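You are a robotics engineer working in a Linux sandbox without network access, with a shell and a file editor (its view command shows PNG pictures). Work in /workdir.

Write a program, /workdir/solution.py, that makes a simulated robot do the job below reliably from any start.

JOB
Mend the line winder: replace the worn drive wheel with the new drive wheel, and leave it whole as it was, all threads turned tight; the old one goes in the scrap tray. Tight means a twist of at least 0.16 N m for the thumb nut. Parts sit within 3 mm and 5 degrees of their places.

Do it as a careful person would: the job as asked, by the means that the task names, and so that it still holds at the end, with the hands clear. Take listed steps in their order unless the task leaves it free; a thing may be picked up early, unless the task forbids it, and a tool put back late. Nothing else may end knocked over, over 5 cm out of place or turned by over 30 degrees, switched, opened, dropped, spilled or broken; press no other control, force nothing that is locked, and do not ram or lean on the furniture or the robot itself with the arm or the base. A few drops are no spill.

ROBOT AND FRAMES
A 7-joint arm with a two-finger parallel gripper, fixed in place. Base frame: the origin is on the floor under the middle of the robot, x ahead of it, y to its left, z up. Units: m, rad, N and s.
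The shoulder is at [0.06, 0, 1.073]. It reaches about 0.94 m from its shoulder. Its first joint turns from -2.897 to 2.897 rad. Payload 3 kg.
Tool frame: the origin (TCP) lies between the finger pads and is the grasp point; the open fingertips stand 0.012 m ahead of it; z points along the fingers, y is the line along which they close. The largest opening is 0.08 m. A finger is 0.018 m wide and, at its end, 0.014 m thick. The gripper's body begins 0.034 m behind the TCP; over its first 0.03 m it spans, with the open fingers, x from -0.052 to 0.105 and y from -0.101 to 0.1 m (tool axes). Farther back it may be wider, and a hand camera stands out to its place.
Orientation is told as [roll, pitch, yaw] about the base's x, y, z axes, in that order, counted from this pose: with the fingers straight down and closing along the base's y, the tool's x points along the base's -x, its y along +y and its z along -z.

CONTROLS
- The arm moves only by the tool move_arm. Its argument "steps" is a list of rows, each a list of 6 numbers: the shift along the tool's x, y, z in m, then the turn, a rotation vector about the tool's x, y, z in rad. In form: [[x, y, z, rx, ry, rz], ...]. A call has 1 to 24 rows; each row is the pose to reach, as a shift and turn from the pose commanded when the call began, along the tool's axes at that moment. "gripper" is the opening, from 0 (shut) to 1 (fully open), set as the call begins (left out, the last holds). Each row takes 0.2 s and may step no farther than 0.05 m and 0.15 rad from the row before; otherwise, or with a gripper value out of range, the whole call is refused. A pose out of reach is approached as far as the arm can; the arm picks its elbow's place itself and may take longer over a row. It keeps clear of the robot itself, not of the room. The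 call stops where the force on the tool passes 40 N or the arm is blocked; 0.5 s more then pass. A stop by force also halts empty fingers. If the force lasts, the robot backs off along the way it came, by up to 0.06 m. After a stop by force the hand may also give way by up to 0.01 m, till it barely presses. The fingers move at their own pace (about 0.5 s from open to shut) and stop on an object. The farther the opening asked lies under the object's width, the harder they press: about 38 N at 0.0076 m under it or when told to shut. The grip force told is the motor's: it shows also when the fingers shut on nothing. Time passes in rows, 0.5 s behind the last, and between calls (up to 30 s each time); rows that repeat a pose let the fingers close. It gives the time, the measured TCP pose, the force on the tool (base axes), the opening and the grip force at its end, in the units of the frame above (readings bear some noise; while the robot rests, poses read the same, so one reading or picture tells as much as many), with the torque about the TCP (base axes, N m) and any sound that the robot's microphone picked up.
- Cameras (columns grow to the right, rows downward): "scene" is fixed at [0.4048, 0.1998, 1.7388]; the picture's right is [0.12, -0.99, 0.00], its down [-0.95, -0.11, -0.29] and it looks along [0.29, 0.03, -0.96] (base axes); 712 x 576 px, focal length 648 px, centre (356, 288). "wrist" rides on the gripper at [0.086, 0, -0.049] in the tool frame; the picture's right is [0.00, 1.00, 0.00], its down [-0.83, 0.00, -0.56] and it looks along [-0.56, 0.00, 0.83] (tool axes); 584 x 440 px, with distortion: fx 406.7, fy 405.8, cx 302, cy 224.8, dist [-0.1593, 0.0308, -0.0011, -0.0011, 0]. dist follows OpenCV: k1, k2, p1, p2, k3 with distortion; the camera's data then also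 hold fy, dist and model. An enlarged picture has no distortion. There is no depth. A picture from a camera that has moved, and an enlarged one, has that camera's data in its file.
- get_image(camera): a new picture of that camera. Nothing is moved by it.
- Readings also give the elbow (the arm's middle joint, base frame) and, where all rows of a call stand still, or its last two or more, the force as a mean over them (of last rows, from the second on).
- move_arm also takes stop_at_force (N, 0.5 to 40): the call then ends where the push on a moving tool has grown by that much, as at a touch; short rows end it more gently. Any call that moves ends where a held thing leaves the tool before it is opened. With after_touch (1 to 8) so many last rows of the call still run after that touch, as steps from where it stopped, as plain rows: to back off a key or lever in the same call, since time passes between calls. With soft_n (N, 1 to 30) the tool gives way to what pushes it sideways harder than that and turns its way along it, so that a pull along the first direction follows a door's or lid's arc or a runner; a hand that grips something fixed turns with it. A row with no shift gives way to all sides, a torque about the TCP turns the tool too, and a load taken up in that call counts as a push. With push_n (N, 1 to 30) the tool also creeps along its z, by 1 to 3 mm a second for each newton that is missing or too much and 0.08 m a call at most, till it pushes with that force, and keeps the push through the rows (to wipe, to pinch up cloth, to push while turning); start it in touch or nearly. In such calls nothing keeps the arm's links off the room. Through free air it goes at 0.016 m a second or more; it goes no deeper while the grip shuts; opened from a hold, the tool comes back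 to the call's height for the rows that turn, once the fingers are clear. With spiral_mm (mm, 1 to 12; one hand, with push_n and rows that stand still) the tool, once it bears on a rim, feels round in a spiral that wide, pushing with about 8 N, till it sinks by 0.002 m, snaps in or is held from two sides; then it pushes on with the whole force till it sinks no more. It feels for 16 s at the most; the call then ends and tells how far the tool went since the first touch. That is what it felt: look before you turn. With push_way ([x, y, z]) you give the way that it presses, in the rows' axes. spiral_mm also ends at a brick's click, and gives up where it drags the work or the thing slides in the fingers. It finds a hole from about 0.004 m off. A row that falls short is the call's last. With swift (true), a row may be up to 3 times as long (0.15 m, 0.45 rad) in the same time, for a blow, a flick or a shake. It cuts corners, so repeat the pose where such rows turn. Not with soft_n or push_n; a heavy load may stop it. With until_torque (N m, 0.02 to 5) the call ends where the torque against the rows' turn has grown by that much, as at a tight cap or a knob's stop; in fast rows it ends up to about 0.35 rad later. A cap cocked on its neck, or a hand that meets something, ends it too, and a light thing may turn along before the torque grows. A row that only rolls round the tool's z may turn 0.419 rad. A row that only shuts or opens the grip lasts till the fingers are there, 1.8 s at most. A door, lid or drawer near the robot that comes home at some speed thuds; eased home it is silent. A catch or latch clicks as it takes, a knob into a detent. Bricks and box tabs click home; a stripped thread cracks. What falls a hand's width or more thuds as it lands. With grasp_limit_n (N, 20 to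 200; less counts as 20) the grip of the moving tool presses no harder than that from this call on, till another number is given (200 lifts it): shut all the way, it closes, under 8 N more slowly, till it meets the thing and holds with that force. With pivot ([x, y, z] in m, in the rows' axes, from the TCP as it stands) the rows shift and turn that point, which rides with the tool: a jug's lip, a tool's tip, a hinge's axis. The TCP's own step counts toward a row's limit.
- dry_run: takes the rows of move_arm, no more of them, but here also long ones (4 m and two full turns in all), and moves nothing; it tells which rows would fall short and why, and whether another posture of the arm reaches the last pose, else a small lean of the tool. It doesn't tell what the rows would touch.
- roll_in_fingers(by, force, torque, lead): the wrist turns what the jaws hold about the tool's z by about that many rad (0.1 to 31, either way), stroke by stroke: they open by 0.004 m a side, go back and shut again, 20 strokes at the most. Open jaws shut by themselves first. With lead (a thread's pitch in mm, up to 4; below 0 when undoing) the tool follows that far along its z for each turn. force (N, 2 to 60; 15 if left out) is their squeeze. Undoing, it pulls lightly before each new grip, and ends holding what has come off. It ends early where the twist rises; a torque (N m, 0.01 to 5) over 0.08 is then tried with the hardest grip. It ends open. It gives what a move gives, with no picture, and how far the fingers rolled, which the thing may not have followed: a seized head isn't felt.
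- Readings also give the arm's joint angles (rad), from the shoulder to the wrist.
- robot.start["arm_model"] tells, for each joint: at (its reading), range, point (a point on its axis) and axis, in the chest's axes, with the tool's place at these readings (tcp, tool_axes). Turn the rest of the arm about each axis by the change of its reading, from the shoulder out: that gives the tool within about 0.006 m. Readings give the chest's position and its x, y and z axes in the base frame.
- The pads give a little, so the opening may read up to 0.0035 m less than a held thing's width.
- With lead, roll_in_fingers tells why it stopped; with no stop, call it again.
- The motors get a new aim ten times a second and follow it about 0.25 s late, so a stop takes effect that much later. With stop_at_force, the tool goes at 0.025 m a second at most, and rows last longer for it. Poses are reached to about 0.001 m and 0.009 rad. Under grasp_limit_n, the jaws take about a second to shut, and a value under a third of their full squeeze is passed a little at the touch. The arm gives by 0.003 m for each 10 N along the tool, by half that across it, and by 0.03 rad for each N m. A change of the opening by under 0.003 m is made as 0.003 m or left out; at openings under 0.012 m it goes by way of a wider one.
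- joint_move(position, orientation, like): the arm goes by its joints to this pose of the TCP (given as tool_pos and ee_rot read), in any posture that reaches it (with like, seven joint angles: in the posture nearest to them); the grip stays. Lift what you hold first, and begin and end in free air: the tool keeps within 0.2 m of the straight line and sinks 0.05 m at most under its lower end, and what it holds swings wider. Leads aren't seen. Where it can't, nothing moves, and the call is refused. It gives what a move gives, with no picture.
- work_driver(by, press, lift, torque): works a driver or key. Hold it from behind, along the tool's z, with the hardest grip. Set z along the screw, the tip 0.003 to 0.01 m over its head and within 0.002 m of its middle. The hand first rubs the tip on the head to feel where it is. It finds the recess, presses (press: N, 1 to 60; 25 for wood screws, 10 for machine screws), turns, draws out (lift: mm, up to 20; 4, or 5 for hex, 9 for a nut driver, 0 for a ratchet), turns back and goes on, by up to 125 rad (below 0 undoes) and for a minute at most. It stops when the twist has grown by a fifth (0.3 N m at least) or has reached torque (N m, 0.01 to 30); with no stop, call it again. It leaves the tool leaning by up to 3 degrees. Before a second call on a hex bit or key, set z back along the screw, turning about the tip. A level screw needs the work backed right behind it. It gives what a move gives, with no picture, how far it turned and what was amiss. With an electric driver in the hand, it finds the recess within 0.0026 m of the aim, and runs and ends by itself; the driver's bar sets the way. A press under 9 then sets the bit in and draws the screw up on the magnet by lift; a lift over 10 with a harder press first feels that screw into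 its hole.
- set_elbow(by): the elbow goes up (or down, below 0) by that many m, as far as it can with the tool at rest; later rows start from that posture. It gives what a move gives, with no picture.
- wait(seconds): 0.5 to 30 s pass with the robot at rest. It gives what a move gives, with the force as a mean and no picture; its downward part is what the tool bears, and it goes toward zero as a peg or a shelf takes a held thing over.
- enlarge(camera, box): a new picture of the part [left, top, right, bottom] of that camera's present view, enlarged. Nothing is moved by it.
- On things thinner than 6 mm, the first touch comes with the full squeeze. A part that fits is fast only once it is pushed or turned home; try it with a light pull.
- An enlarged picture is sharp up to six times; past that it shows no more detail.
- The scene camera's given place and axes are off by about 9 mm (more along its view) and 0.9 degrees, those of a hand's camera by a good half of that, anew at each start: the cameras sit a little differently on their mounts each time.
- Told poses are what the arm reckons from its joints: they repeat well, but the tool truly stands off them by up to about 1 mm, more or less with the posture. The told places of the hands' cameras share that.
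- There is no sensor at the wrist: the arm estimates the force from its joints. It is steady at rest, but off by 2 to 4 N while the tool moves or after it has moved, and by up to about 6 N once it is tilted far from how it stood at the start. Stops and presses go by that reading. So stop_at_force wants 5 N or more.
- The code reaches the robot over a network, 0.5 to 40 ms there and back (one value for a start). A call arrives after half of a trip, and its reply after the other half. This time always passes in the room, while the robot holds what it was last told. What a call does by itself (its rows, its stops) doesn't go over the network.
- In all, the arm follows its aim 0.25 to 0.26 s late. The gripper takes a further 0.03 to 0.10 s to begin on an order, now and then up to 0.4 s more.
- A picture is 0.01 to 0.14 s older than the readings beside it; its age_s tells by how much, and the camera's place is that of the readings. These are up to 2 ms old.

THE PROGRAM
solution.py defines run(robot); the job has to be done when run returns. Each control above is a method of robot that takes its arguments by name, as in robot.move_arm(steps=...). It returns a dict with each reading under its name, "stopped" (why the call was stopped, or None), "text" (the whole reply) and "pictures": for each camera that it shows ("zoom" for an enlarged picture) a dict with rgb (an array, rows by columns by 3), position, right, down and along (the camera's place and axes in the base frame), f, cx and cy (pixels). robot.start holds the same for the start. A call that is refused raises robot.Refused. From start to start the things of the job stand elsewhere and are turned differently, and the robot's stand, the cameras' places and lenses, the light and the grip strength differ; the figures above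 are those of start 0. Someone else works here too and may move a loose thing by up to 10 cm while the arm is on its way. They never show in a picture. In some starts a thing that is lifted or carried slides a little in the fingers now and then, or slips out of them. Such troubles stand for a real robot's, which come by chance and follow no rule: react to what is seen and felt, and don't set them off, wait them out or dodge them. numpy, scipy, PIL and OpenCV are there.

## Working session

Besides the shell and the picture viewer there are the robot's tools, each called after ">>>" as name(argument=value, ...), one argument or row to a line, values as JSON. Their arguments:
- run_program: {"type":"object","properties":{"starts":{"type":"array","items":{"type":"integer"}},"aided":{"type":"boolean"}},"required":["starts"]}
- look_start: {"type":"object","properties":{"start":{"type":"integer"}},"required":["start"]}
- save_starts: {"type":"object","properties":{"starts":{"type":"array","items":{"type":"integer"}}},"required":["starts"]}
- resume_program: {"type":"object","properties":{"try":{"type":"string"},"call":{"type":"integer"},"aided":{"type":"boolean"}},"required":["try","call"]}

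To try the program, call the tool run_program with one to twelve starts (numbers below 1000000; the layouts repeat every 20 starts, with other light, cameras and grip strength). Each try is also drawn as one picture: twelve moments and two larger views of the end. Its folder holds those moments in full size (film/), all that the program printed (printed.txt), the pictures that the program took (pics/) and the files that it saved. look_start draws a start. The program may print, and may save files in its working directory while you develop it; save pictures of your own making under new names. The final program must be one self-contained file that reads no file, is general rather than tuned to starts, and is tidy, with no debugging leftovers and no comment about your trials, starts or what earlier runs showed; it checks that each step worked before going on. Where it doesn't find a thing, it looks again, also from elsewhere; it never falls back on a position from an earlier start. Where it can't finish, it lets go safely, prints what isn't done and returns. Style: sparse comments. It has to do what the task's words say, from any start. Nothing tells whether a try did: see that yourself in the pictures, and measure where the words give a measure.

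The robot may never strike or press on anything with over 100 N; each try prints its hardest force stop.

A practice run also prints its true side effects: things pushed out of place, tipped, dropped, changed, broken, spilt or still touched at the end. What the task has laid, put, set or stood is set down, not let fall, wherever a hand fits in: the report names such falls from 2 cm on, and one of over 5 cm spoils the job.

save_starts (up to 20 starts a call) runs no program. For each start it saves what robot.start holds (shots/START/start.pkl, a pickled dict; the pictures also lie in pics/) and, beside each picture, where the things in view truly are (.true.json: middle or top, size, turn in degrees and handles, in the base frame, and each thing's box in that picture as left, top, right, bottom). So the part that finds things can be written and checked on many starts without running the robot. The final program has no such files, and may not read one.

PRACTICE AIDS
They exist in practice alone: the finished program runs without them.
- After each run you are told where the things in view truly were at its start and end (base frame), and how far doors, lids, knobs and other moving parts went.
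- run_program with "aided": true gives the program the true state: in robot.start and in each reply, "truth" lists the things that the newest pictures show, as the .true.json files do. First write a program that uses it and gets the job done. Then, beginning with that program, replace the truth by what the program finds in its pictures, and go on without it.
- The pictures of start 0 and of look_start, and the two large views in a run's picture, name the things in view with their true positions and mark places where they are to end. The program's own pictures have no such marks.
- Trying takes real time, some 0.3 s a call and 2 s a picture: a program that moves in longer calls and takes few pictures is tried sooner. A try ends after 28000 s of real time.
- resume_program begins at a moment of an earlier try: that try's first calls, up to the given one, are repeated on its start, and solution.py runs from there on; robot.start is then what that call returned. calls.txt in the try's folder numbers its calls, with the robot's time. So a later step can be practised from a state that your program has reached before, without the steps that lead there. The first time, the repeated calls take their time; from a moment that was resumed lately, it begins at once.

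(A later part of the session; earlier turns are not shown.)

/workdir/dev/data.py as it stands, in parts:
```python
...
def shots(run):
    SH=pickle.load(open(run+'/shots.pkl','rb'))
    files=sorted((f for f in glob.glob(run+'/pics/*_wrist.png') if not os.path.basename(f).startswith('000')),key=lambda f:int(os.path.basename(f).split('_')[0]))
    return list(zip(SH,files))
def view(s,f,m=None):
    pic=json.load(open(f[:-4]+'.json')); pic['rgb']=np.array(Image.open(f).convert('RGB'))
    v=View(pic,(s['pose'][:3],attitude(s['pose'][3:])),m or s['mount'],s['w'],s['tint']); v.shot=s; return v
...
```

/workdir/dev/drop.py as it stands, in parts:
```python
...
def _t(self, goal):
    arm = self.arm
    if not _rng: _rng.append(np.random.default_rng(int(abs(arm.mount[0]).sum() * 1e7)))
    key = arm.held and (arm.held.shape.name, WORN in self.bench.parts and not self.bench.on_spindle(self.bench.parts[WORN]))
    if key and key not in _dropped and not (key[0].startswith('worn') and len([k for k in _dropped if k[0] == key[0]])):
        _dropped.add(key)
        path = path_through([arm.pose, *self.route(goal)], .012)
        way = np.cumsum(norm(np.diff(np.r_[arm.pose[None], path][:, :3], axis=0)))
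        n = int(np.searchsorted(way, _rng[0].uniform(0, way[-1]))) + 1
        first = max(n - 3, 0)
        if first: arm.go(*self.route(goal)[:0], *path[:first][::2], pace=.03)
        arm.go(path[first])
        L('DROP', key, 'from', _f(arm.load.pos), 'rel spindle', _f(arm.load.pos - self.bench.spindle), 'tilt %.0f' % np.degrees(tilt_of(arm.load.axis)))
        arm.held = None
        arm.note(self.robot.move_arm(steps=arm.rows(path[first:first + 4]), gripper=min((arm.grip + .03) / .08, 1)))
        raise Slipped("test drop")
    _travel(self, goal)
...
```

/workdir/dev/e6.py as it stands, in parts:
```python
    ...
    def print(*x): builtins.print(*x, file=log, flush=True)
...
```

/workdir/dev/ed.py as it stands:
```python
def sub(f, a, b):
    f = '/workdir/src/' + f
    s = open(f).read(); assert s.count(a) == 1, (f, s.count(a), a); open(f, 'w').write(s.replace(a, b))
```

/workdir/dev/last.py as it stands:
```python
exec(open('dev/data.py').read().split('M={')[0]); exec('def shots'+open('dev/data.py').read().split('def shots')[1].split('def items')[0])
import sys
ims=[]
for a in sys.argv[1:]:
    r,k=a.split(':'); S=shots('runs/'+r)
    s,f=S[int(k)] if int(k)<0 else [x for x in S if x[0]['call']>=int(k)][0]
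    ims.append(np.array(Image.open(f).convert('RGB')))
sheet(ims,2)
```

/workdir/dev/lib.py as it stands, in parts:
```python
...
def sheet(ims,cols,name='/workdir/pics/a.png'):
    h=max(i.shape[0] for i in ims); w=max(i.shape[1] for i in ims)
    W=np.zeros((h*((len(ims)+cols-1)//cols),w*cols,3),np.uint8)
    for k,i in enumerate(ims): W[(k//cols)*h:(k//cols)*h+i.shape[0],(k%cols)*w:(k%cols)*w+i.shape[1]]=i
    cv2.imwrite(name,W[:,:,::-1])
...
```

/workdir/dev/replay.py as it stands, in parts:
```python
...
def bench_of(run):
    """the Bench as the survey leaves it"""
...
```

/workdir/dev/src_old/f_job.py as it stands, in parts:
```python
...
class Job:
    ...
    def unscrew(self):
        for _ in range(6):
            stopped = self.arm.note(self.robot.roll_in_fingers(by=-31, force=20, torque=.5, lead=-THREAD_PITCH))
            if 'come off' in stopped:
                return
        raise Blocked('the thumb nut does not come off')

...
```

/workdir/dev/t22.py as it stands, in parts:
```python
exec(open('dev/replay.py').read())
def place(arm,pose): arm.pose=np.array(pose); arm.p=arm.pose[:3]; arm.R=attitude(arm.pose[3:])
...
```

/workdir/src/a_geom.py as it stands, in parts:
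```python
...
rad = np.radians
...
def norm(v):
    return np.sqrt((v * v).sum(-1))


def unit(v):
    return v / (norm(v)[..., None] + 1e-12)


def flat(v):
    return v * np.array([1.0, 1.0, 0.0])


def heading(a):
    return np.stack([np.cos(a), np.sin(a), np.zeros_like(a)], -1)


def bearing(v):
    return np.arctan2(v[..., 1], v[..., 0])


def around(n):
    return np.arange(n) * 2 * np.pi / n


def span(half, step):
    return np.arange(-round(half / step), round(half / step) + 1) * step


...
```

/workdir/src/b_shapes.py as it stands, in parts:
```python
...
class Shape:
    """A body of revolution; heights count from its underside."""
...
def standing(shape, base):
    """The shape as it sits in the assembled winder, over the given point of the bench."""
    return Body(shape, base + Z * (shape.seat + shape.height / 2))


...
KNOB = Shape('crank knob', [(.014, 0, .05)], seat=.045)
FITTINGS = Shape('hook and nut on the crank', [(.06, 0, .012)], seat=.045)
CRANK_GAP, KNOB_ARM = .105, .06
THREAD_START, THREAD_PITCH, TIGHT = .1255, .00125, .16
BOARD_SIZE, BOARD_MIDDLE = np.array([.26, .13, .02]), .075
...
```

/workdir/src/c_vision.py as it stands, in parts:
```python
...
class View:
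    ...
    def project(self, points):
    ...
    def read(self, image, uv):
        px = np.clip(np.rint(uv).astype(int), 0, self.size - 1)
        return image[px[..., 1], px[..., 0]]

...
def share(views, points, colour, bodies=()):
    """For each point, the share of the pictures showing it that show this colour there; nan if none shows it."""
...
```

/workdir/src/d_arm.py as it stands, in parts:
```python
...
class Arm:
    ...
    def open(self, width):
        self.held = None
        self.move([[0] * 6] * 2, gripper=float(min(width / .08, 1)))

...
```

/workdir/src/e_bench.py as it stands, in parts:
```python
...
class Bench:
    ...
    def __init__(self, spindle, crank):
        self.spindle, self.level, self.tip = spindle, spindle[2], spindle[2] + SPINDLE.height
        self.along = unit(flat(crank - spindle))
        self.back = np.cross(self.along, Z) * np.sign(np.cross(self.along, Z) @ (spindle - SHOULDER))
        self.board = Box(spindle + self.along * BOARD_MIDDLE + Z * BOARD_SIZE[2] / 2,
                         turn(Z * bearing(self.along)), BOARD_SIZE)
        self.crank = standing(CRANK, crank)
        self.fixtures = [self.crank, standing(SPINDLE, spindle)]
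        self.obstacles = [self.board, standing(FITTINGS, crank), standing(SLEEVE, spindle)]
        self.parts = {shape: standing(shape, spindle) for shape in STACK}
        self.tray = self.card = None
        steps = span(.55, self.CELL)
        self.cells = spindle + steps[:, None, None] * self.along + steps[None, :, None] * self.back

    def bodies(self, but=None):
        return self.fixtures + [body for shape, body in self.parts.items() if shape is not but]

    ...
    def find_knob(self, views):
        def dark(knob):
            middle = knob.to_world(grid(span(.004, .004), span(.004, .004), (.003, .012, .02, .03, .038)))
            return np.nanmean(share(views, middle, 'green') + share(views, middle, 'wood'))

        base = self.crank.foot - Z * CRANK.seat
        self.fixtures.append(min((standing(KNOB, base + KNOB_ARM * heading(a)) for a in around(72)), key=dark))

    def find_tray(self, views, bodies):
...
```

>>> run_program(
  starts=[180,181,183,184,185,188,190,193],
  aided=true,
)

```text
start 180: the program ran to its end; ended at 627 s after 274 calls; force stops 0; side effects: none; picture: runs/021_start180/film.png
truly, at the start (base frame, m): new drive wheel middle [0.895, 0.111, 0.753], turned -135.0 degrees; wound spool middle [0.739, 0.301, 0.821], turned -45.0 degrees; clamp disc middle [0.739, 0.301, 0.852], turned -45.0 degrees; thumb nut middle [0.739, 0.301, 0.865], turned -45.0 degrees; worn drive wheel middle [0.739, 0.301, 0.783], turned -45.0 degrees; scrap top [0.502, 0.495, 0.744], turned -45.0 degrees
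truly, at the end (base frame, m): 
truly, parts that move: brown mailer left inner wall turns from 90 (shut) to 0 (open) degrees: -0 at the start, -0 to -0 on the way, -0 at the end
Trying again: test drop.
Trying again: the thumb nut slipped from the fingers.
Trying again: test drop.
Trying again: test drop.
Trying again: the wound spool lies where the hand cannot take it.
Making room: the wound spool lies where the hand cannot take it.
Trying again: test drop.
Trying again: the wound spool lies where the hand cannot take it.
Giving up: the wound spool lies where the hand cannot take it. Not done: fetch the wound spool, put the new drive wheel on, put the wound spool on, put the clamp disc on, turn the thumb nut tight.

start 181: the program ran to its end; ended at 849 s after 476 calls; force stops 0; side effects: lw nut was dropped, not set down; lw wheel was dropped, not set down; lw worn was dropped, not set down; picture: runs/021_start181/film.png
truly, at the start (base frame, m): new drive wheel middle [0.825, 0.054, 0.753], turned 24.0 degrees; wound spool middle [0.704, 0.265, 0.821], turned -45.0 degrees; clamp disc middle [0.704, 0.265, 0.852], turned -45.0 degrees; thumb nut middle [0.704, 0.265, 0.865], turned -45.0 degrees; worn drive wheel middle [0.704, 0.265, 0.783], turned -45.0 degrees; scrap top [0.467, 0.46, 0.744], turned -45.0 degrees
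truly, at the end (base frame, m): new drive wheel middle [0.703, 0.266, 0.783], turned 61.0 degrees; wound spool middle [0.703, 0.265, 0.821], turned -77.0 degrees; clamp disc middle [0.703, 0.266, 0.852], turned -8.0 degrees; thumb nut middle [0.704, 0.265, 0.873], turned -78.0 degrees; worn drive wheel middle [0.452, 0.474, 0.757], turned -30.0 degrees; scrap top [0.466, 0.46, 0.744], turned -45.0 degrees; leaflet middle [0.799, 0.429, 0.873], turned -44.0 degrees; scrap tray middle [0.466, 0.46, 0.752], turned -45.0 degrees
truly, parts that move: brown mailer left inner wall turns from 90 (shut) to 0 (open) degrees: -0 at the start, -0 to -0 on the way, -0 at the end
Trying again: test drop.
Trying again: test drop.
Trying again: test drop.
Trying again: test drop.
Trying again: test drop.
Trying again: test drop.
Trying again: test drop.
Trying again: test drop.
The line winder is mended.

start 183: the program ran to its end; ended at 470 s after 199 calls; force stops 0; side effects: lw spool on the floor; picture: runs/021_start183/film.png
truly, at the start (base frame, m): new drive wheel middle [0.477, 0.551, 0.753], turned -114.0 degrees; wound spool middle [0.315, 0.583, 0.821], turned -45.0 degrees; clamp disc middle [0.315, 0.583, 0.852], turned -45.0 degrees; thumb nut middle [0.315, 0.583, 0.865], turned -45.0 degrees; worn drive wheel middle [0.315, 0.583, 0.783], turned -45.0 degrees; scrap top [0.078, 0.778, 0.744], turned -45.0 degrees
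truly, at the end (base frame, m): new drive wheel middle [0.477, 0.551, 0.753], turned -114.0 degrees; wound spool middle [0.067, 0.271, 0.025], turned -20.0 degrees; clamp disc middle [0.414, 0.527, 0.746], turned -70.0 degrees; thumb nut middle [0.371, 0.485, 0.747], turned 65.0 degrees; worn drive wheel middle [0.315, 0.583, 0.783], turned -45.0 degrees; scrap top [0.078, 0.778, 0.744], turned -45.0 degrees; leaflet middle [0.35, 0.854, 0.873], turned -39.0 degrees; scrap tray middle [0.078, 0.778, 0.752], turned -45.0 degrees
truly, parts that move: brown mailer left inner wall turns from 90 (shut) to 0 (open) degrees: -0 at the start, -0 to -0 on the way, -0 at the end; brown mailer left wall top turns from 90 (shut) to 0 (open) degrees: -0 at the start, -0 to -0 on the way, -0 at the end; brown mailer left outer wall turns from 90 (shut) to 0 (open) degrees: -0 at the start, -0 to -0 on the way, -0 at the end; brown mailer left front ear turns from 90 (shut) to 0 (open) degrees: -0 at the start, -0 to -0 on the way, -0 at the end
Trying again: test drop.
Trying again: test drop.
Trying again: test drop.
Giving up: the wound spool was not found. Not done: take the wound spool off, scrap the worn drive wheel, put the new drive wheel on, put the wound spool on, put the clamp disc on, turn the thumb nut tight.

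start 184: the program ran to its end; ended at 884 s after 468 calls; force stops 0; side effects: lw spool on the floor; lw worn was dropped, not set down; picture: runs/021_start184/film.png
truly, at the start (base frame, m): new drive wheel middle [0.739, -0.014, 0.753], turned 135.0 degrees; wound spool middle [0.704, 0.124, 0.821], turned -45.0 degrees; clamp disc middle [0.704, 0.124, 0.852], turned -45.0 degrees; thumb nut middle [0.704, 0.124, 0.865], turned -45.0 degrees; worn drive wheel middle [0.704, 0.124, 0.783], turned -45.0 degrees; scrap top [0.467, 0.318, 0.744], turned -45.0 degrees
truly, at the end (base frame, m): new drive wheel middle [0.704, 0.124, 0.783], turned 136.0 degrees; clamp disc middle [0.817, 0.166, 0.746], turned -113.0 degrees; thumb nut middle [0.802, 0.068, 0.747], turned -28.0 degrees; worn drive wheel middle [0.469, 0.32, 0.757], turned -70.0 degrees; scrap top [0.47, 0.318, 0.744], turned -45.0 degrees; leaflet middle [0.849, 0.362, 0.873], turned -42.0 degrees; scrap tray middle [0.47, 0.318, 0.752], turned -45.0 degrees
truly, parts that move: brown mailer left inner wall turns from 90 (shut) to 0 (open) degrees: -0 at the start, -0 to -0 on the way, -0 at the end; brown mailer left wall top turns from 90 (shut) to 0 (open) degrees: -0 at the start, -0 to -0 on the way, -0 at the end; brown mailer left outer wall turns from 90 (shut) to 0 (open) degrees: -0 at the start, -0 to -0 on the way, -0 at the end; brown mailer left back ear turns from 90 (shut) to 0 (open) degrees: 0 at the start, 0 to 0 on the way, 0 at the end; brown mailer left front ear turns from 90 (shut) to 0 (open) degrees: -0 at the start, -0 to -0 on the way, -0 at the end; brown mailer left lid wing turns from 90 (shut) to 0 (open) degrees: 0 at the start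, 0 to 0 on the way, 0 at the end
Trying again: test drop.
Trying again: test drop.
Trying again: test drop.
Trying again: test drop.
Trying again: test drop.
Trying again: the new drive wheel does not go down the spindle.
Trying again: test drop.
Giving up: the wound spool was not found. Not done: put the wound spool on, put the clamp disc on, turn the thumb nut tight.

start 185: the program ran to its end; ended at 425 s after 180 calls; force stops 0; side effects: lw spool on the floor; picture: runs/021_start185/film.png
truly, at the start (base frame, m): new drive wheel middle [0.757, 0.164, 0.753], turned -57.0 degrees; wound spool middle [0.668, 0.23, 0.821], turned -45.0 degrees; clamp disc middle [0.668, 0.23, 0.852], turned -45.0 degrees; thumb nut middle [0.668, 0.23, 0.865], turned -45.0 degrees; worn drive wheel middle [0.668, 0.23, 0.783], turned -45.0 degrees; scrap top [0.431, 0.424, 0.744], turned -45.0 degrees; scrap tray middle [0.431, 0.424, 0.752], turned -45.0 degrees
truly, at the end (base frame, m): new drive wheel middle [0.757, 0.164, 0.753], turned -57.0 degrees; wound spool middle [0.312, -0.205, 0.025], turned 123.0 degrees; clamp disc middle [0.811, 0.244, 0.746], turned -41.0 degrees; thumb nut middle [0.725, 0.103, 0.747], turned 22.0 degrees; worn drive wheel middle [0.668, 0.23, 0.783], turned -45.0 degrees; scrap tray middle [0.431, 0.424, 0.752], turned -45.0 degrees; leaflet middle [0.886, 0.408, 0.873], turned -60.0 degrees
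truly, parts that move: brown mailer left inner wall turns from 90 (shut) to 0 (open) degrees: -0 at the start, -0 to -0 on the way, -0 at the end; brown mailer left wall top turns from 90 (shut) to 0 (open) degrees: -0 at the start, -0 to -0 on the way, -0 at the end; brown mailer left outer wall turns from 90 (shut) to 0 (open) degrees: -0 at the start, -0 to -0 on the way, -0 at the end; brown mailer left front ear turns from 90 (shut) to 0 (open) degrees: -0 at the start, -0 to -0 on the way, -0 at the end; brown mailer left back ear turns from 90 (shut) to 0 (open) degrees: 0 at the start, 0 to 0 on the way, 0 at the end; brown mailer left lid wing turns from 90 (shut) to 0 (open) degrees: 0 at the start, 0 to 0 on the way, 0 at the end
Trying again: test drop.
Trying again: test drop.
Trying again: test drop.
Giving up: the wound spool was not found. Not done: take the wound spool off, scrap the worn drive wheel, put the new drive wheel on, put the wound spool on, put the clamp disc on, turn the thumb nut tight.

start 188: the program ran to its end; ended at 926 s after 546 calls; force stops 0; side effects: none; picture: runs/021_start188/film.png
truly, at the start (base frame, m): new drive wheel middle [0.805, 0.077, 0.753], turned -48.0 degrees; wound spool middle [0.668, 0.23, 0.821], turned -45.0 degrees; clamp disc middle [0.668, 0.23, 0.852], turned -45.0 degrees; thumb nut middle [0.668, 0.23, 0.865], turned -45.0 degrees; worn drive wheel middle [0.668, 0.23, 0.783], turned -45.0 degrees; scrap top [0.431, 0.424, 0.744], turned -45.0 degrees
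truly, at the end (base frame, m): new drive wheel middle [0.668, 0.23, 0.783], turned -23.0 degrees; wound spool middle [0.668, 0.229, 0.821], turned -53.0 degrees; clamp disc middle [0.668, 0.23, 0.852], turned -50.0 degrees; thumb nut middle [0.668, 0.23, 0.873], turned -23.0 degrees; worn drive wheel middle [0.431, 0.424, 0.757], turned -69.0 degrees; scrap top [0.431, 0.424, 0.744], turned -45.0 degrees; leaflet middle [0.878, 0.45, 0.873], turned -33.0 degrees; scrap tray middle [0.431, 0.424, 0.752], turned -45.0 degrees
truly, parts that move: brown mailer left inner wall turns from 90 (shut) to 0 (open) degrees: -0 at the start, -0 to -0 on the way, -0 at the end; brown mailer left wall top turns from 90 (shut) to 0 (open) degrees: -0 at the start, -0 to -0 on the way, -0 at the end; brown mailer left outer wall turns from 90 (shut) to 0 (open) degrees: -0 at the start, -0 to -0 on the way, -0 at the end; brown mailer left back ear turns from 90 (shut) to 0 (open) degrees: 0 at the start, 0 to 0 on the way, 0 at the end
Trying again: test drop.
Trying again: the thumb nut slipped from the fingers.
Trying again: test drop.
Trying again: test drop.
Trying again: test drop.
Trying again: the new drive wheel slipped from the fingers.
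Trying again: the new drive wheel slipped from the fingers.
Trying again: test drop.
Trying again: test drop.
Trying again: test drop.
The line winder is mended.

start 190: the program ran to its end; ended at 628 s after 269 calls; force stops 0; side effects: lw worn was dropped, not set down; picture: runs/021_start190/film.png
truly, at the start (base frame, m): new drive wheel middle [0.806, 0.105, 0.753], turned 119.0 degrees; wound spool middle [0.633, 0.194, 0.821], turned -45.0 degrees; clamp disc middle [0.633, 0.194, 0.852], turned -45.0 degrees; thumb nut middle [0.633, 0.194, 0.865], turned -45.0 degrees; worn drive wheel middle [0.633, 0.194, 0.783], turned -45.0 degrees; scrap top [0.396, 0.389, 0.744], turned -45.0 degrees
truly, at the end (base frame, m): new drive wheel middle [0.806, 0.105, 0.753], turned 119.0 degrees; wound spool middle [0.817, 0.251, 0.765], turned -81.0 degrees; clamp disc middle [0.732, 0.167, 0.746], turned 135.0 degrees; thumb nut middle [0.662, 0.095, 0.747], turned 176.0 degrees; worn drive wheel middle [0.577, 0.257, 0.799], turned 145.0 degrees; scrap top [0.396, 0.389, 0.744], turned -45.0 degrees; scrap tray middle [0.396, 0.389, 0.752], turned -45.0 degrees; leaflet middle [0.724, 0.539, 0.873], turned -30.0 degrees
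Trying again: test drop.
Trying again: the thumb nut sticks on the spindle.
Trying again: test drop.
Trying again: test drop.
Trying again: test drop.
Trying again: the worn drive wheel lies where the hand cannot take it.
Making room: the worn drive wheel lies where the hand cannot take it.
Trying again: the worn drive wheel lies where the hand cannot take it.
Giving up: the worn drive wheel lies where the hand cannot take it. Not done: scrap the worn drive wheel, put the new drive wheel on, put the wound spool on, put the clamp disc on, turn the thumb nut tight.

start 193: the program ran to its end; ended at 535 s after 234 calls; force stops 0; side effects: lw spool on the floor; picture: runs/021_start193/film.png
truly, at the start (base frame, m): new drive wheel middle [0.858, 0.21, 0.753], turned -130.0 degrees; wound spool middle [0.739, 0.23, 0.821], turned -45.0 degrees; clamp disc middle [0.739, 0.23, 0.852], turned -45.0 degrees; thumb nut middle [0.739, 0.23, 0.865], turned -45.0 degrees; worn drive wheel middle [0.739, 0.23, 0.783], turned -45.0 degrees; scrap top [0.502, 0.424, 0.744], turned -45.0 degrees
truly, at the end (base frame, m): new drive wheel middle [0.858, 0.21, 0.753], turned -130.0 degrees; wound spool middle [0.697, -0.398, 0.025], turned -62.0 degrees; clamp disc middle [0.669, 0.144, 0.746], turned -106.0 degrees; thumb nut middle [0.768, 0.131, 0.747], turned 177.0 degrees; worn drive wheel middle [0.739, 0.23, 0.783], turned -45.0 degrees; scrap top [0.502, 0.424, 0.744], turned -45.0 degrees; card of kite line middle [0.99, -0.106, 0.748], turned 41.0 degrees; leaflet middle [0.903, 0.447, 0.873], turned -55.0 degrees; roll of tail ribbon middle [1.085, -0.018, 0.749], turned -45.0 degrees
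truly, parts that move: brown mailer left inner wall turns from 90 (shut) to 0 (open) degrees: -0 at the start, -0 to -0 on the way, -0 at the end; brown mailer left wall top turns from 90 (shut) to 0 (open) degrees: -0 at the start, -0 to -0 on the way, -0 at the end; brown mailer left outer wall turns from 90 (shut) to 0 (open) degrees: -0 at the start, -0 to -0 on the way, -0 at the end; brown mailer left front ear turns from 90 (shut) to 0 (open) degrees: -0 at the start, -0 to -0 on the way, -0 at the end; brown mailer left back ear turns from 90 (shut) to 0 (open) degrees: 0 at the start, 0 to 0 on the way, 0 at the end; brown mailer front wall turns from 90 (shut) to 0 (open) degrees: 0 at the start, 0 to 0 on the way, 0 at the end
Trying again: test drop.
Trying again: test drop.
Trying again: test drop.
Giving up: the wound spool was not found. Not done: take the wound spool off, scrap the worn drive wheel, put the new drive wheel on, put the wound spool on, put the clamp disc on, turn the thumb nut tight.
```

```bash
cd /workdir; for s in 181; do echo == $s; grep -E "DROP|search ->|plan_grip|  (park|scrap|thread_on)$|lower ->|thud" runs/021_start$s/log.txt | sed 's/ err\[[^]]*\]//; s/from \[[^]]*\]//; s/F \[.*heard/heard/' | cut -c1-140 | tail -42; done; for s in 180 190; do echo == $s; grep -E "DROP|search ->" runs/021_start$s/log.txt | tail -3| cut -c1-170; done;  python dev/last.py 021_start180:-1 021_start190:-1
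```

```text
== 181
  467 #177  park
  476 #182    lower -> 0.0009
  484 #189    plan_grip -> ([0.705 0.264 0.803 -0.785 0.750 -0.000], 0.0230, 0.0450, True)
  513 #204  scrap
  517 #207    DROP ('worn drive wheel', False)  rel spindle [-0.191 0.158 0.162] tilt 0
  519 #208    ! move_arm [0.4851, 0.4427, 0.9224] [0.002, 0.752, -0.702] heard: thud']
  528 #218  search -> worn [0.5308 0.4002 0.7636] tilt 115 ttilt 114
  532 #222    plan_grip -> ([0.528 0.403 0.768 2.358 -0.067 0.000], 0.0470, 0.0690, False)
  554 #236  scrap
  562 #241    lower -> -0.0001
  573 #252  search -> worn [0.4515 0.4736 0.7573] tilt 0 ttilt 0
  577 #256    plan_grip -> ([0.825 0.052 0.773 -1.571 0.750 0.000], 0.0230, 0.0450, True)
  602 #271  thread_on
  606 #274    DROP ('new drive wheel', True)  rel spindle [0.063 -0.111 0.166] tilt 0
  607 #275    ! move_arm [0.7506, 0.1824, 0.9236] [-0.007, 0.747, -1.145] heard: thud']
  616 #285  search -> new [0.7688 0.1529 0.7533] tilt 0 ttilt 0
  616 #286    plan_grip -> ([0.769 0.152 0.773 -1.178 0.750 0.000], 0.0230, 0.0450, True)
  629 #297  thread_on
  645 #305    lower -> -0.0000
  649 #309    plan_grip -> ([0.662 0.122 0.774 -0.785 0.750 -0.000], 0.0435, 0.0655, True)
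  663 #322  thread_on
  665 #325    DROP ('wound spool', True)  rel spindle [-0.043 -0.141 0.130] tilt 0
  666 #326    ! move_arm [0.6624, 0.1224, 0.9164] [0.007, 0.752, -0.78] heard: thud']
  675 #336  search -> wound [0.6351 0.1463 0.7653] tilt 0 ttilt 0
  675 #337    plan_grip -> ([0.636 0.145 0.774 -0.916 0.750 -0.000], 0.0435, 0.0655, True)
  691 #350  thread_on
  707 #360    lower -> -0.0001
  710 #364    plan_grip -> ([0.816 0.166 0.754 0.131 0.000 0.000], 0.0365, 0.0585, True)
  728 #377  thread_on
  728 #379    DROP ('clamp disc', True)  rel spindle [0.113 -0.099 0.042] tilt 0
  754 #393  search -> clamp [0.8164 0.1659 0.7463] tilt 0 ttilt 0
  754 #394    plan_grip -> ([0.816 0.166 0.754 -1.440 0.000 0.000], 0.0365, 0.0585, True)
  768 #407  thread_on
  784 #418    lower -> -0.0005
  786 #422    plan_grip -> ([0.732 0.166 0.754 -0.654 0.000 0.000], 0.0290, 0.0510, True)
  802 #435  thread_on
  804 #438    DROP ('thumb nut', True)  rel spindle [0.027 -0.098 0.136] tilt 0
  805 #439    ! move_arm [0.7289, 0.1721, 0.9061] [0.007, -0.007, -0.545] heard: thud']
  816 #449  search -> thumb [0.7311 0.1663 0.7473] tilt 0 ttilt 0
  816 #450    plan_grip -> ([0.731 0.166 0.754 -0.654 0.000 0.000], 0.0290, 0.0510, True)
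  828 #461  thread_on
  845 #472    lower -> 0.0005
== 180
  524 #218    DROP ('worn drive wheel', False) from [0.740 0.300 0.902] rel spindle [0.001 -0.001 0.161] tilt 0
  549 #231  search -> worn [0.7391 0.3005 0.7830] tilt 0
  624 #273  search -> wound [0.9374 0.2409 0.7659] tilt 90
== 190
  582 #236  search -> worn [0.5772 0.2572 0.7985] tilt 180 err[0.2 0.2 -0.5] ttilt 180
  600 #249  search -> worn [0.5774 0.2570 0.7985] tilt 180 err[0.4 0.0 -0.5] ttilt 180
  621 #265  search -> worn [0.5773 0.2571 0.7985] tilt 180 err[0.3 0.1 -0.5] ttilt 180
```

View /workdir/pics/a.png

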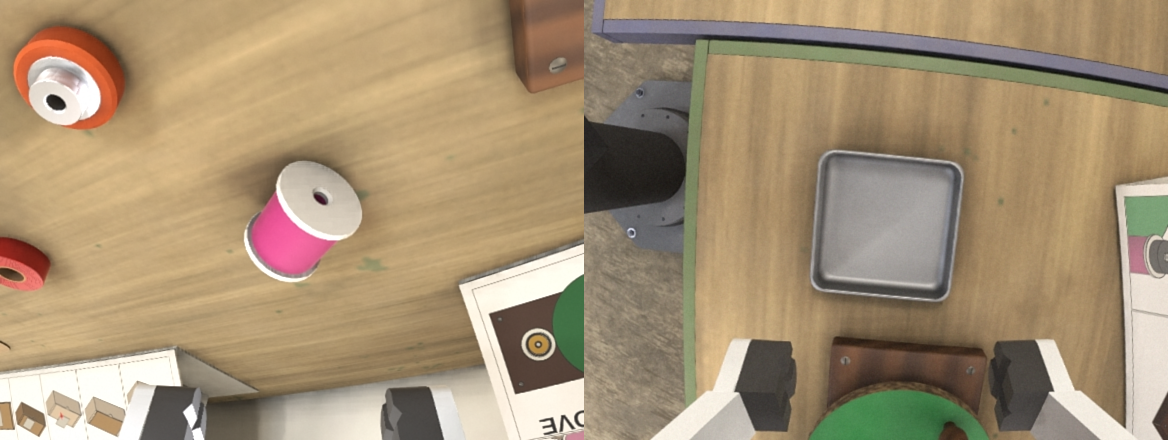

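```bash
cd /workdir; cat > dev/t23.py <<'E'
exec(open('dev/replay.py').read())
ims=[]
for run in sorted(glob.glob('runs/020_*'))[:6]:
    job=bench_of(run); B=job.bench; S=shots(run)[:10]
    V=[view(h,f,job.mount) for h,f in S]
    for v in V: v.tint=job.tint
    knob=B.fixtures[-1]; a=unit(flat(knob.pos-B.crank.pos)); b=np.cross(Z,a)
    st=span(.08,.001); res=[]
    for h in (.045,.048,.051,.054,.057,.06):
        P=flat(B.crank.pos)+Z*(B.level+h)+st[:,None,None]*a+st[None,:,None]*b
        red=np.nan_to_num(share(V,P,'orange',B.bodies()))
        i,j=np.nonzero((red>.6)&(norm(flat(P-B.crank.pos))<.07)); res.append('%d:%s'%(h*1e3,(len(i),round(st[i].mean()*1e3),round(st[j].mean()*1e3)) if len(i) else '-'))
    print(run[-3:],'knob angle %.0f'%np.degrees(bearing(a)-bearing(B.along)),*res)
    if len(ims)<2:
        for v in (V[0],V[3]):
            c=v.project(B.crank.pos); ims.append(cv2.resize(cv2.getRectSubPix(v.rgb,(260,220),tuple(map(float,np.clip(c,(130,110),(454,330))))),None,fx=2,fy=2))
sheet(ims,2)
E
python dev/t23.py
```

```text
159 knob angle -35 45:- 48:- 51:- 54:(1, -12, 52) 57:- 60:-
161 knob angle -35 45:(1, -12, 54) 48:(3, -12, 53) 51:(3, -12, 53) 54:(1, -13, 53) 57:- 60:-
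162 knob angle -35 45:- 48:- 51:- 54:- 57:- 60:-
163 knob angle -35 45:- 48:(1, -12, 52) 51:- 54:(3, -13, 53) 57:- 60:-
164 knob angle -35 45:- 48:- 51:- 54:- 57:- 60:-
165 knob angle -35 45:- 48:- 51:- 54:(2, -12, 52) 57:- 60:-
```

View /workdir/pics/a.png

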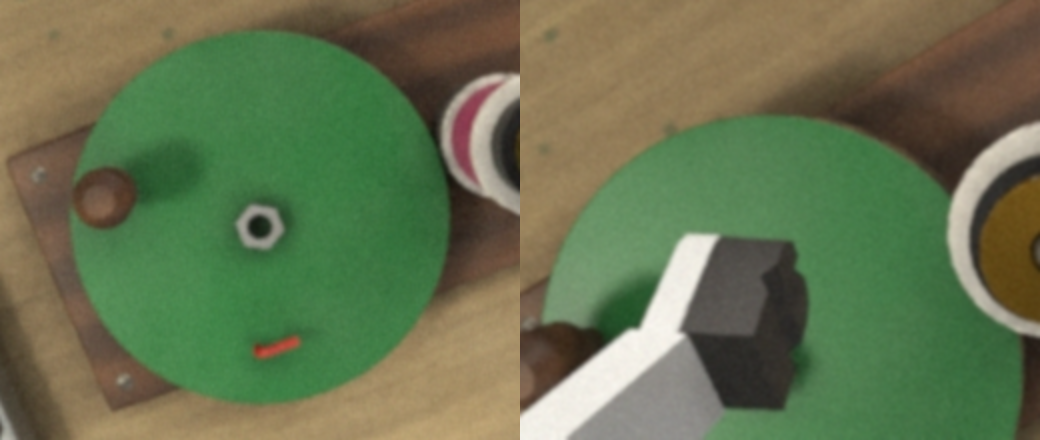

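```bash
cd /workdir; python - <<'E'
exec(open('dev/ed.py').read())
sub('b_shapes.py',"""FITTINGS = Shape('hook and nut on the crank', [(.06, 0, .012)], seat=.045)
CRANK_GAP, KNOB_ARM = .105, .06
""","""FITTING = Shape('hook or nut on the crank', [(.013, 0, .013)], seat=.045)
CRANK_GAP, KNOB_ARM, HOOK_ARM, KNOB_TO_HOOK = .105, .06, .053, rad(100)
""")
sub('e_bench.py',"standing(FITTINGS, crank)","standing(FITTING, crank)")
sub('e_bench.py',"""        self.fixtures.append(min((standing(KNOB, base + KNOB_ARM * heading(a)) for a in around(72)), key=dark))
""","""        knob = min((standing(KNOB, base + KNOB_ARM * heading(a)) for a in around(72)), key=dark)
        self.fixtures.append(knob)
        self.obstacles.append(standing(FITTING, base + HOOK_ARM * heading(bearing(knob.pos - base) + KNOB_TO_HOOK)))
""")
E
F() { sed 's/stopped: //; s/the force on the tool changed by as much as was asked.*/TOUCH/; s/; the commanded pose.*//; s/ T \[[^]]*\]//; s/ F \[[^]]*\]//' | grep -v -E "candidates|examine [a-z]|back_off" | cut -c1-165; }
n=$(grep -n "new drive wheel slipped" runs/021_start188/log.txt | head -1 | cut -d: -f1); sed -n "$((n-12)),$((n+42))p" runs/021_start188/log.txt | F; echo; n=$(grep -n "sticks" runs/021_start190/log.txt | head -1 | cut -d: -f1); sed -n "$((n-16)),$((n+1))p" runs/021_start190/log.txt | F
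```

```text
  564 #263    ! move_arm [0.4297, 0.4246, 0.7775] [-0.005, 0.754, 2.443] w 0.0226 ["stopped in row 3: TOUCH
  564 #263    lower -> -0.0001
  566 #266    match -> (0.6586, worn [0.4308 0.4238 0.7571] tilt 0 err[-0.2 -0.2 0.1] ttilt 0)
  566 #266  look_for_tray
  569 #269    find_tray -> True
  569 #269  pick new [0.8047 0.0778 0.7531] tilt 0 err[-0.3 0.8 0.1] ttilt 0
  569 #270    plan_grip -> ([0.805 0.076 0.773 -1.440 0.750 0.000], 0.0230, 0.0450, True)
  583 #275    match -> (0.9188, new [0.8048 0.0775 0.7531] tilt 0 err[-0.2 0.5 0.1] ttilt 0)
  587 #279    match -> (0.9037, new [0.8044 0.0779 0.7531] tilt 0 err[-0.6 0.9 0.1] ttilt 0)
  594 #285    match -> (0.8487, new [0.8044 0.0774 0.7777] tilt 0 err[0.4 0.4 -0.3] ttilt 0)
  594 #285  thread_on
  596 #287    ! move_arm [0.7776, 0.1068, 0.9251] [0.009, 0.743, -1.321] w 0.0 ['heard: thud', 'stopped in row 8: the held thing left the tool
  597 #288  thread_on RAISED Slipped the new drive wheel slipped from the fingers
  598 #289  search new drive wheel
  606 #298      match -> (0.7966, new [0.8002 0.0525 0.7516] tilt 0 err[0.2 -0.5 -1.4] ttilt 0)
  606 #298    examine -> (0.7974, new [0.8002 0.0525 0.7531] tilt 0 err[0.2 -0.5 0.1] ttilt 0)
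  606 #298  search -> new [0.8002 0.0525 0.7531] tilt 0 err[0.2 -0.5 0.1] ttilt 0
  606 #298  pick new [0.8002 0.0525 0.7531] tilt 0 err[0.2 -0.5 0.1] ttilt 0
  606 #299    plan_grip -> ([0.800 0.051 0.773 -1.440 0.750 0.000], 0.0230, 0.0450, True)
  610 #302    match -> (0.9342, new [0.8003 0.0535 0.7531] tilt 0 err[0.3 0.5 0.1] ttilt 0)
  614 #306    match -> (0.8607, new [0.8001 0.0532 0.7531] tilt 0 err[0.1 0.2 0.1] ttilt 0)
  621 #312    match -> (0.8319, new [0.8002 0.0533 0.7781] tilt 0 err[0.2 0.3 0.1] ttilt 0)
  621 #312  thread_on
  624 #314    ! move_arm [0.7715, 0.0918, 0.9243] [0.004, 0.752, -1.313] w 0.0 ['heard: thud', 'stopped in row 10: the held thing left the tool
  625 #315  thread_on RAISED Slipped the new drive wheel slipped from the fingers
  626 #316  search new drive wheel
  634 #325      match -> (0.7899, new [0.7856 0.0732 0.7522] tilt 1 err[-0.4 0.2 -0.8] ttilt 0)
  634 #325    examine -> (0.7907, new [0.7856 0.0732 0.7531] tilt 0 err[-0.4 0.2 0.1] ttilt 0)
  634 #325  search -> new [0.7856 0.0732 0.7531] tilt 0 err[-0.4 0.2 0.1] ttilt 0
  634 #325  pick new [0.7856 0.0732 0.7531] tilt 0 err[-0.4 0.2 0.1] ttilt 0
  634 #326    plan_grip -> ([0.786 0.072 0.773 -1.309 0.750 0.000], 0.0230, 0.0450, True)
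  639 #329    match -> (0.9412, new [0.7858 0.0733 0.7531] tilt 0 err[-0.2 0.3 0.1] ttilt 0)
  643 #333    match -> (0.8783, new [0.7857 0.0730 0.7531] tilt 0 err[-0.3 -0.0 0.1] ttilt 0)
  649 #338    match -> (0.8509, new [0.7861 0.0732 0.7784] tilt 0 err[0.1 0.2 0.4] ttilt 1)
  649 #338  thread_on
  654 #341    match -> (0.8432, new [0.6677 0.2297 0.9053] tilt 0 err[-0.3 0.7 0.3] ttilt 1)
  666 #347    ! move_arm [0.6687, 0.2292, 0.8034] [0.003, 0.747, -0.871] w 0.0226 ["stopped in row 8: TOUCH
  667 #348    ! move_arm [0.6687, 0.2293, 0.8034] [0.003, 0.747, -0.871] w 0.0226 ["stopped in row 3: TOUCH
  667 #348    lower -> 0.0006
  671 #351    match -> (0.9103, new [0.6680 0.2307 0.7831] tilt 0 err[-0.0 0.7 0.1] ttilt 0)
  671 #351  pick wound [0.5551 0.4978 0.7651] tilt 0 err[0.1 0.8 0.1] ttilt 0
  671 #352    plan_grip -> ([0.555 0.499 0.774 1.963 0.750 0.000], 0.0435, 0.0655, True)
  682 #356    match -> (0.8380, wound [0.5550 0.4980 0.7651] tilt 0 err[0.0 1.0 0.1] ttilt 0)
  686 #360    match -> (0.7441, wound [0.5552 0.4977 0.7651] tilt 0 err[0.2 0.7 0.1] ttilt 0)
  693 #366    match -> (0.8444, wound [0.5551 0.4970 0.7894] tilt 0 err[0.1 0.0 -0.6] ttilt 0)
  693 #366  thread_on
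  696 #369    DROP ('wound spool', True) from [0.556 0.497 0.905] rel spindle [-0.112 0.267 0.165] tilt 0
  697 #370    ! move_arm [0.5634, 0.4769, 0.9269] [0.0, 0.756, 1.955] w 0.0732 ['heard: thud']
  697 #370  thread_on RAISED Slipped test drop

  243 #41    DROP ('thumb nut', False) from [0.634 0.194 0.896] rel spindle [0.001 0.000 0.156] tilt 0
  244 #42  park RAISED Slipped test drop
  245 #43  search thumb nut
  254 #52      match -> (0.8376, thumb [0.6325 0.1944 0.8727] tilt 1 err[-0.5 0.4 -0.3] ttilt 0)
  254 #52    examine -> (0.8319, thumb [0.6325 0.1944 0.8727] tilt 1 err[-0.5 0.4 -0.3] ttilt 0)
  254 #52  search -> thumb [0.6325 0.1944 0.8727] tilt 1 err[-0.5 0.4 -0.3] ttilt 0
  254 #52  pick thumb [0.6325 0.1944 0.8727] tilt 1 err[-0.5 0.4 -0.3] ttilt 0
  254 #53    plan_grip -> ([0.633 0.194 0.880 1.178 -0.001 0.025], 0.0290, 0.0510, True)
  261 #56    match -> (0.7984, thumb [0.6324 0.1946 0.8727] tilt 1 err[-0.6 0.6 -0.3] ttilt 0)
  265 #60    match -> (0.6997, thumb [0.6329 0.1949 0.8727] tilt 1 err[-0.1 0.9 -0.3] ttilt 0)
  324 #64    ! roll_in_fingers [0.6328, 0.1948, 0.885] [0.025, -0.017, 1.868] w 0.0455 ['fingers rolled: -10.123', 'strokes: 5']
  329 #68    ! move_arm [0.6325, 0.1946, 0.8792] [0.002, -0.001, 1.868] w 0.0293 ["stopped in row 3: TOUCH
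  330 #69    ! move_arm [0.6325, 0.1946, 0.8791] [0.002, -0.001, 1.868] w 0.0293 ["stopped in row 3: TOUCH
  331 #70  pick RAISED Mishap the thumb nut sticks on the spindle
```

```bash
cd /workdir; sed -e 's/if key and key not in _dropped/if key and key[0][:3] in ("thu", "new", "wor") and key not in _dropped/' dev/drop.py > dev/drop3.py; cat src/*.py dev/trace.py dev/drop3.py > solution.py
```

```text
(no output)
```

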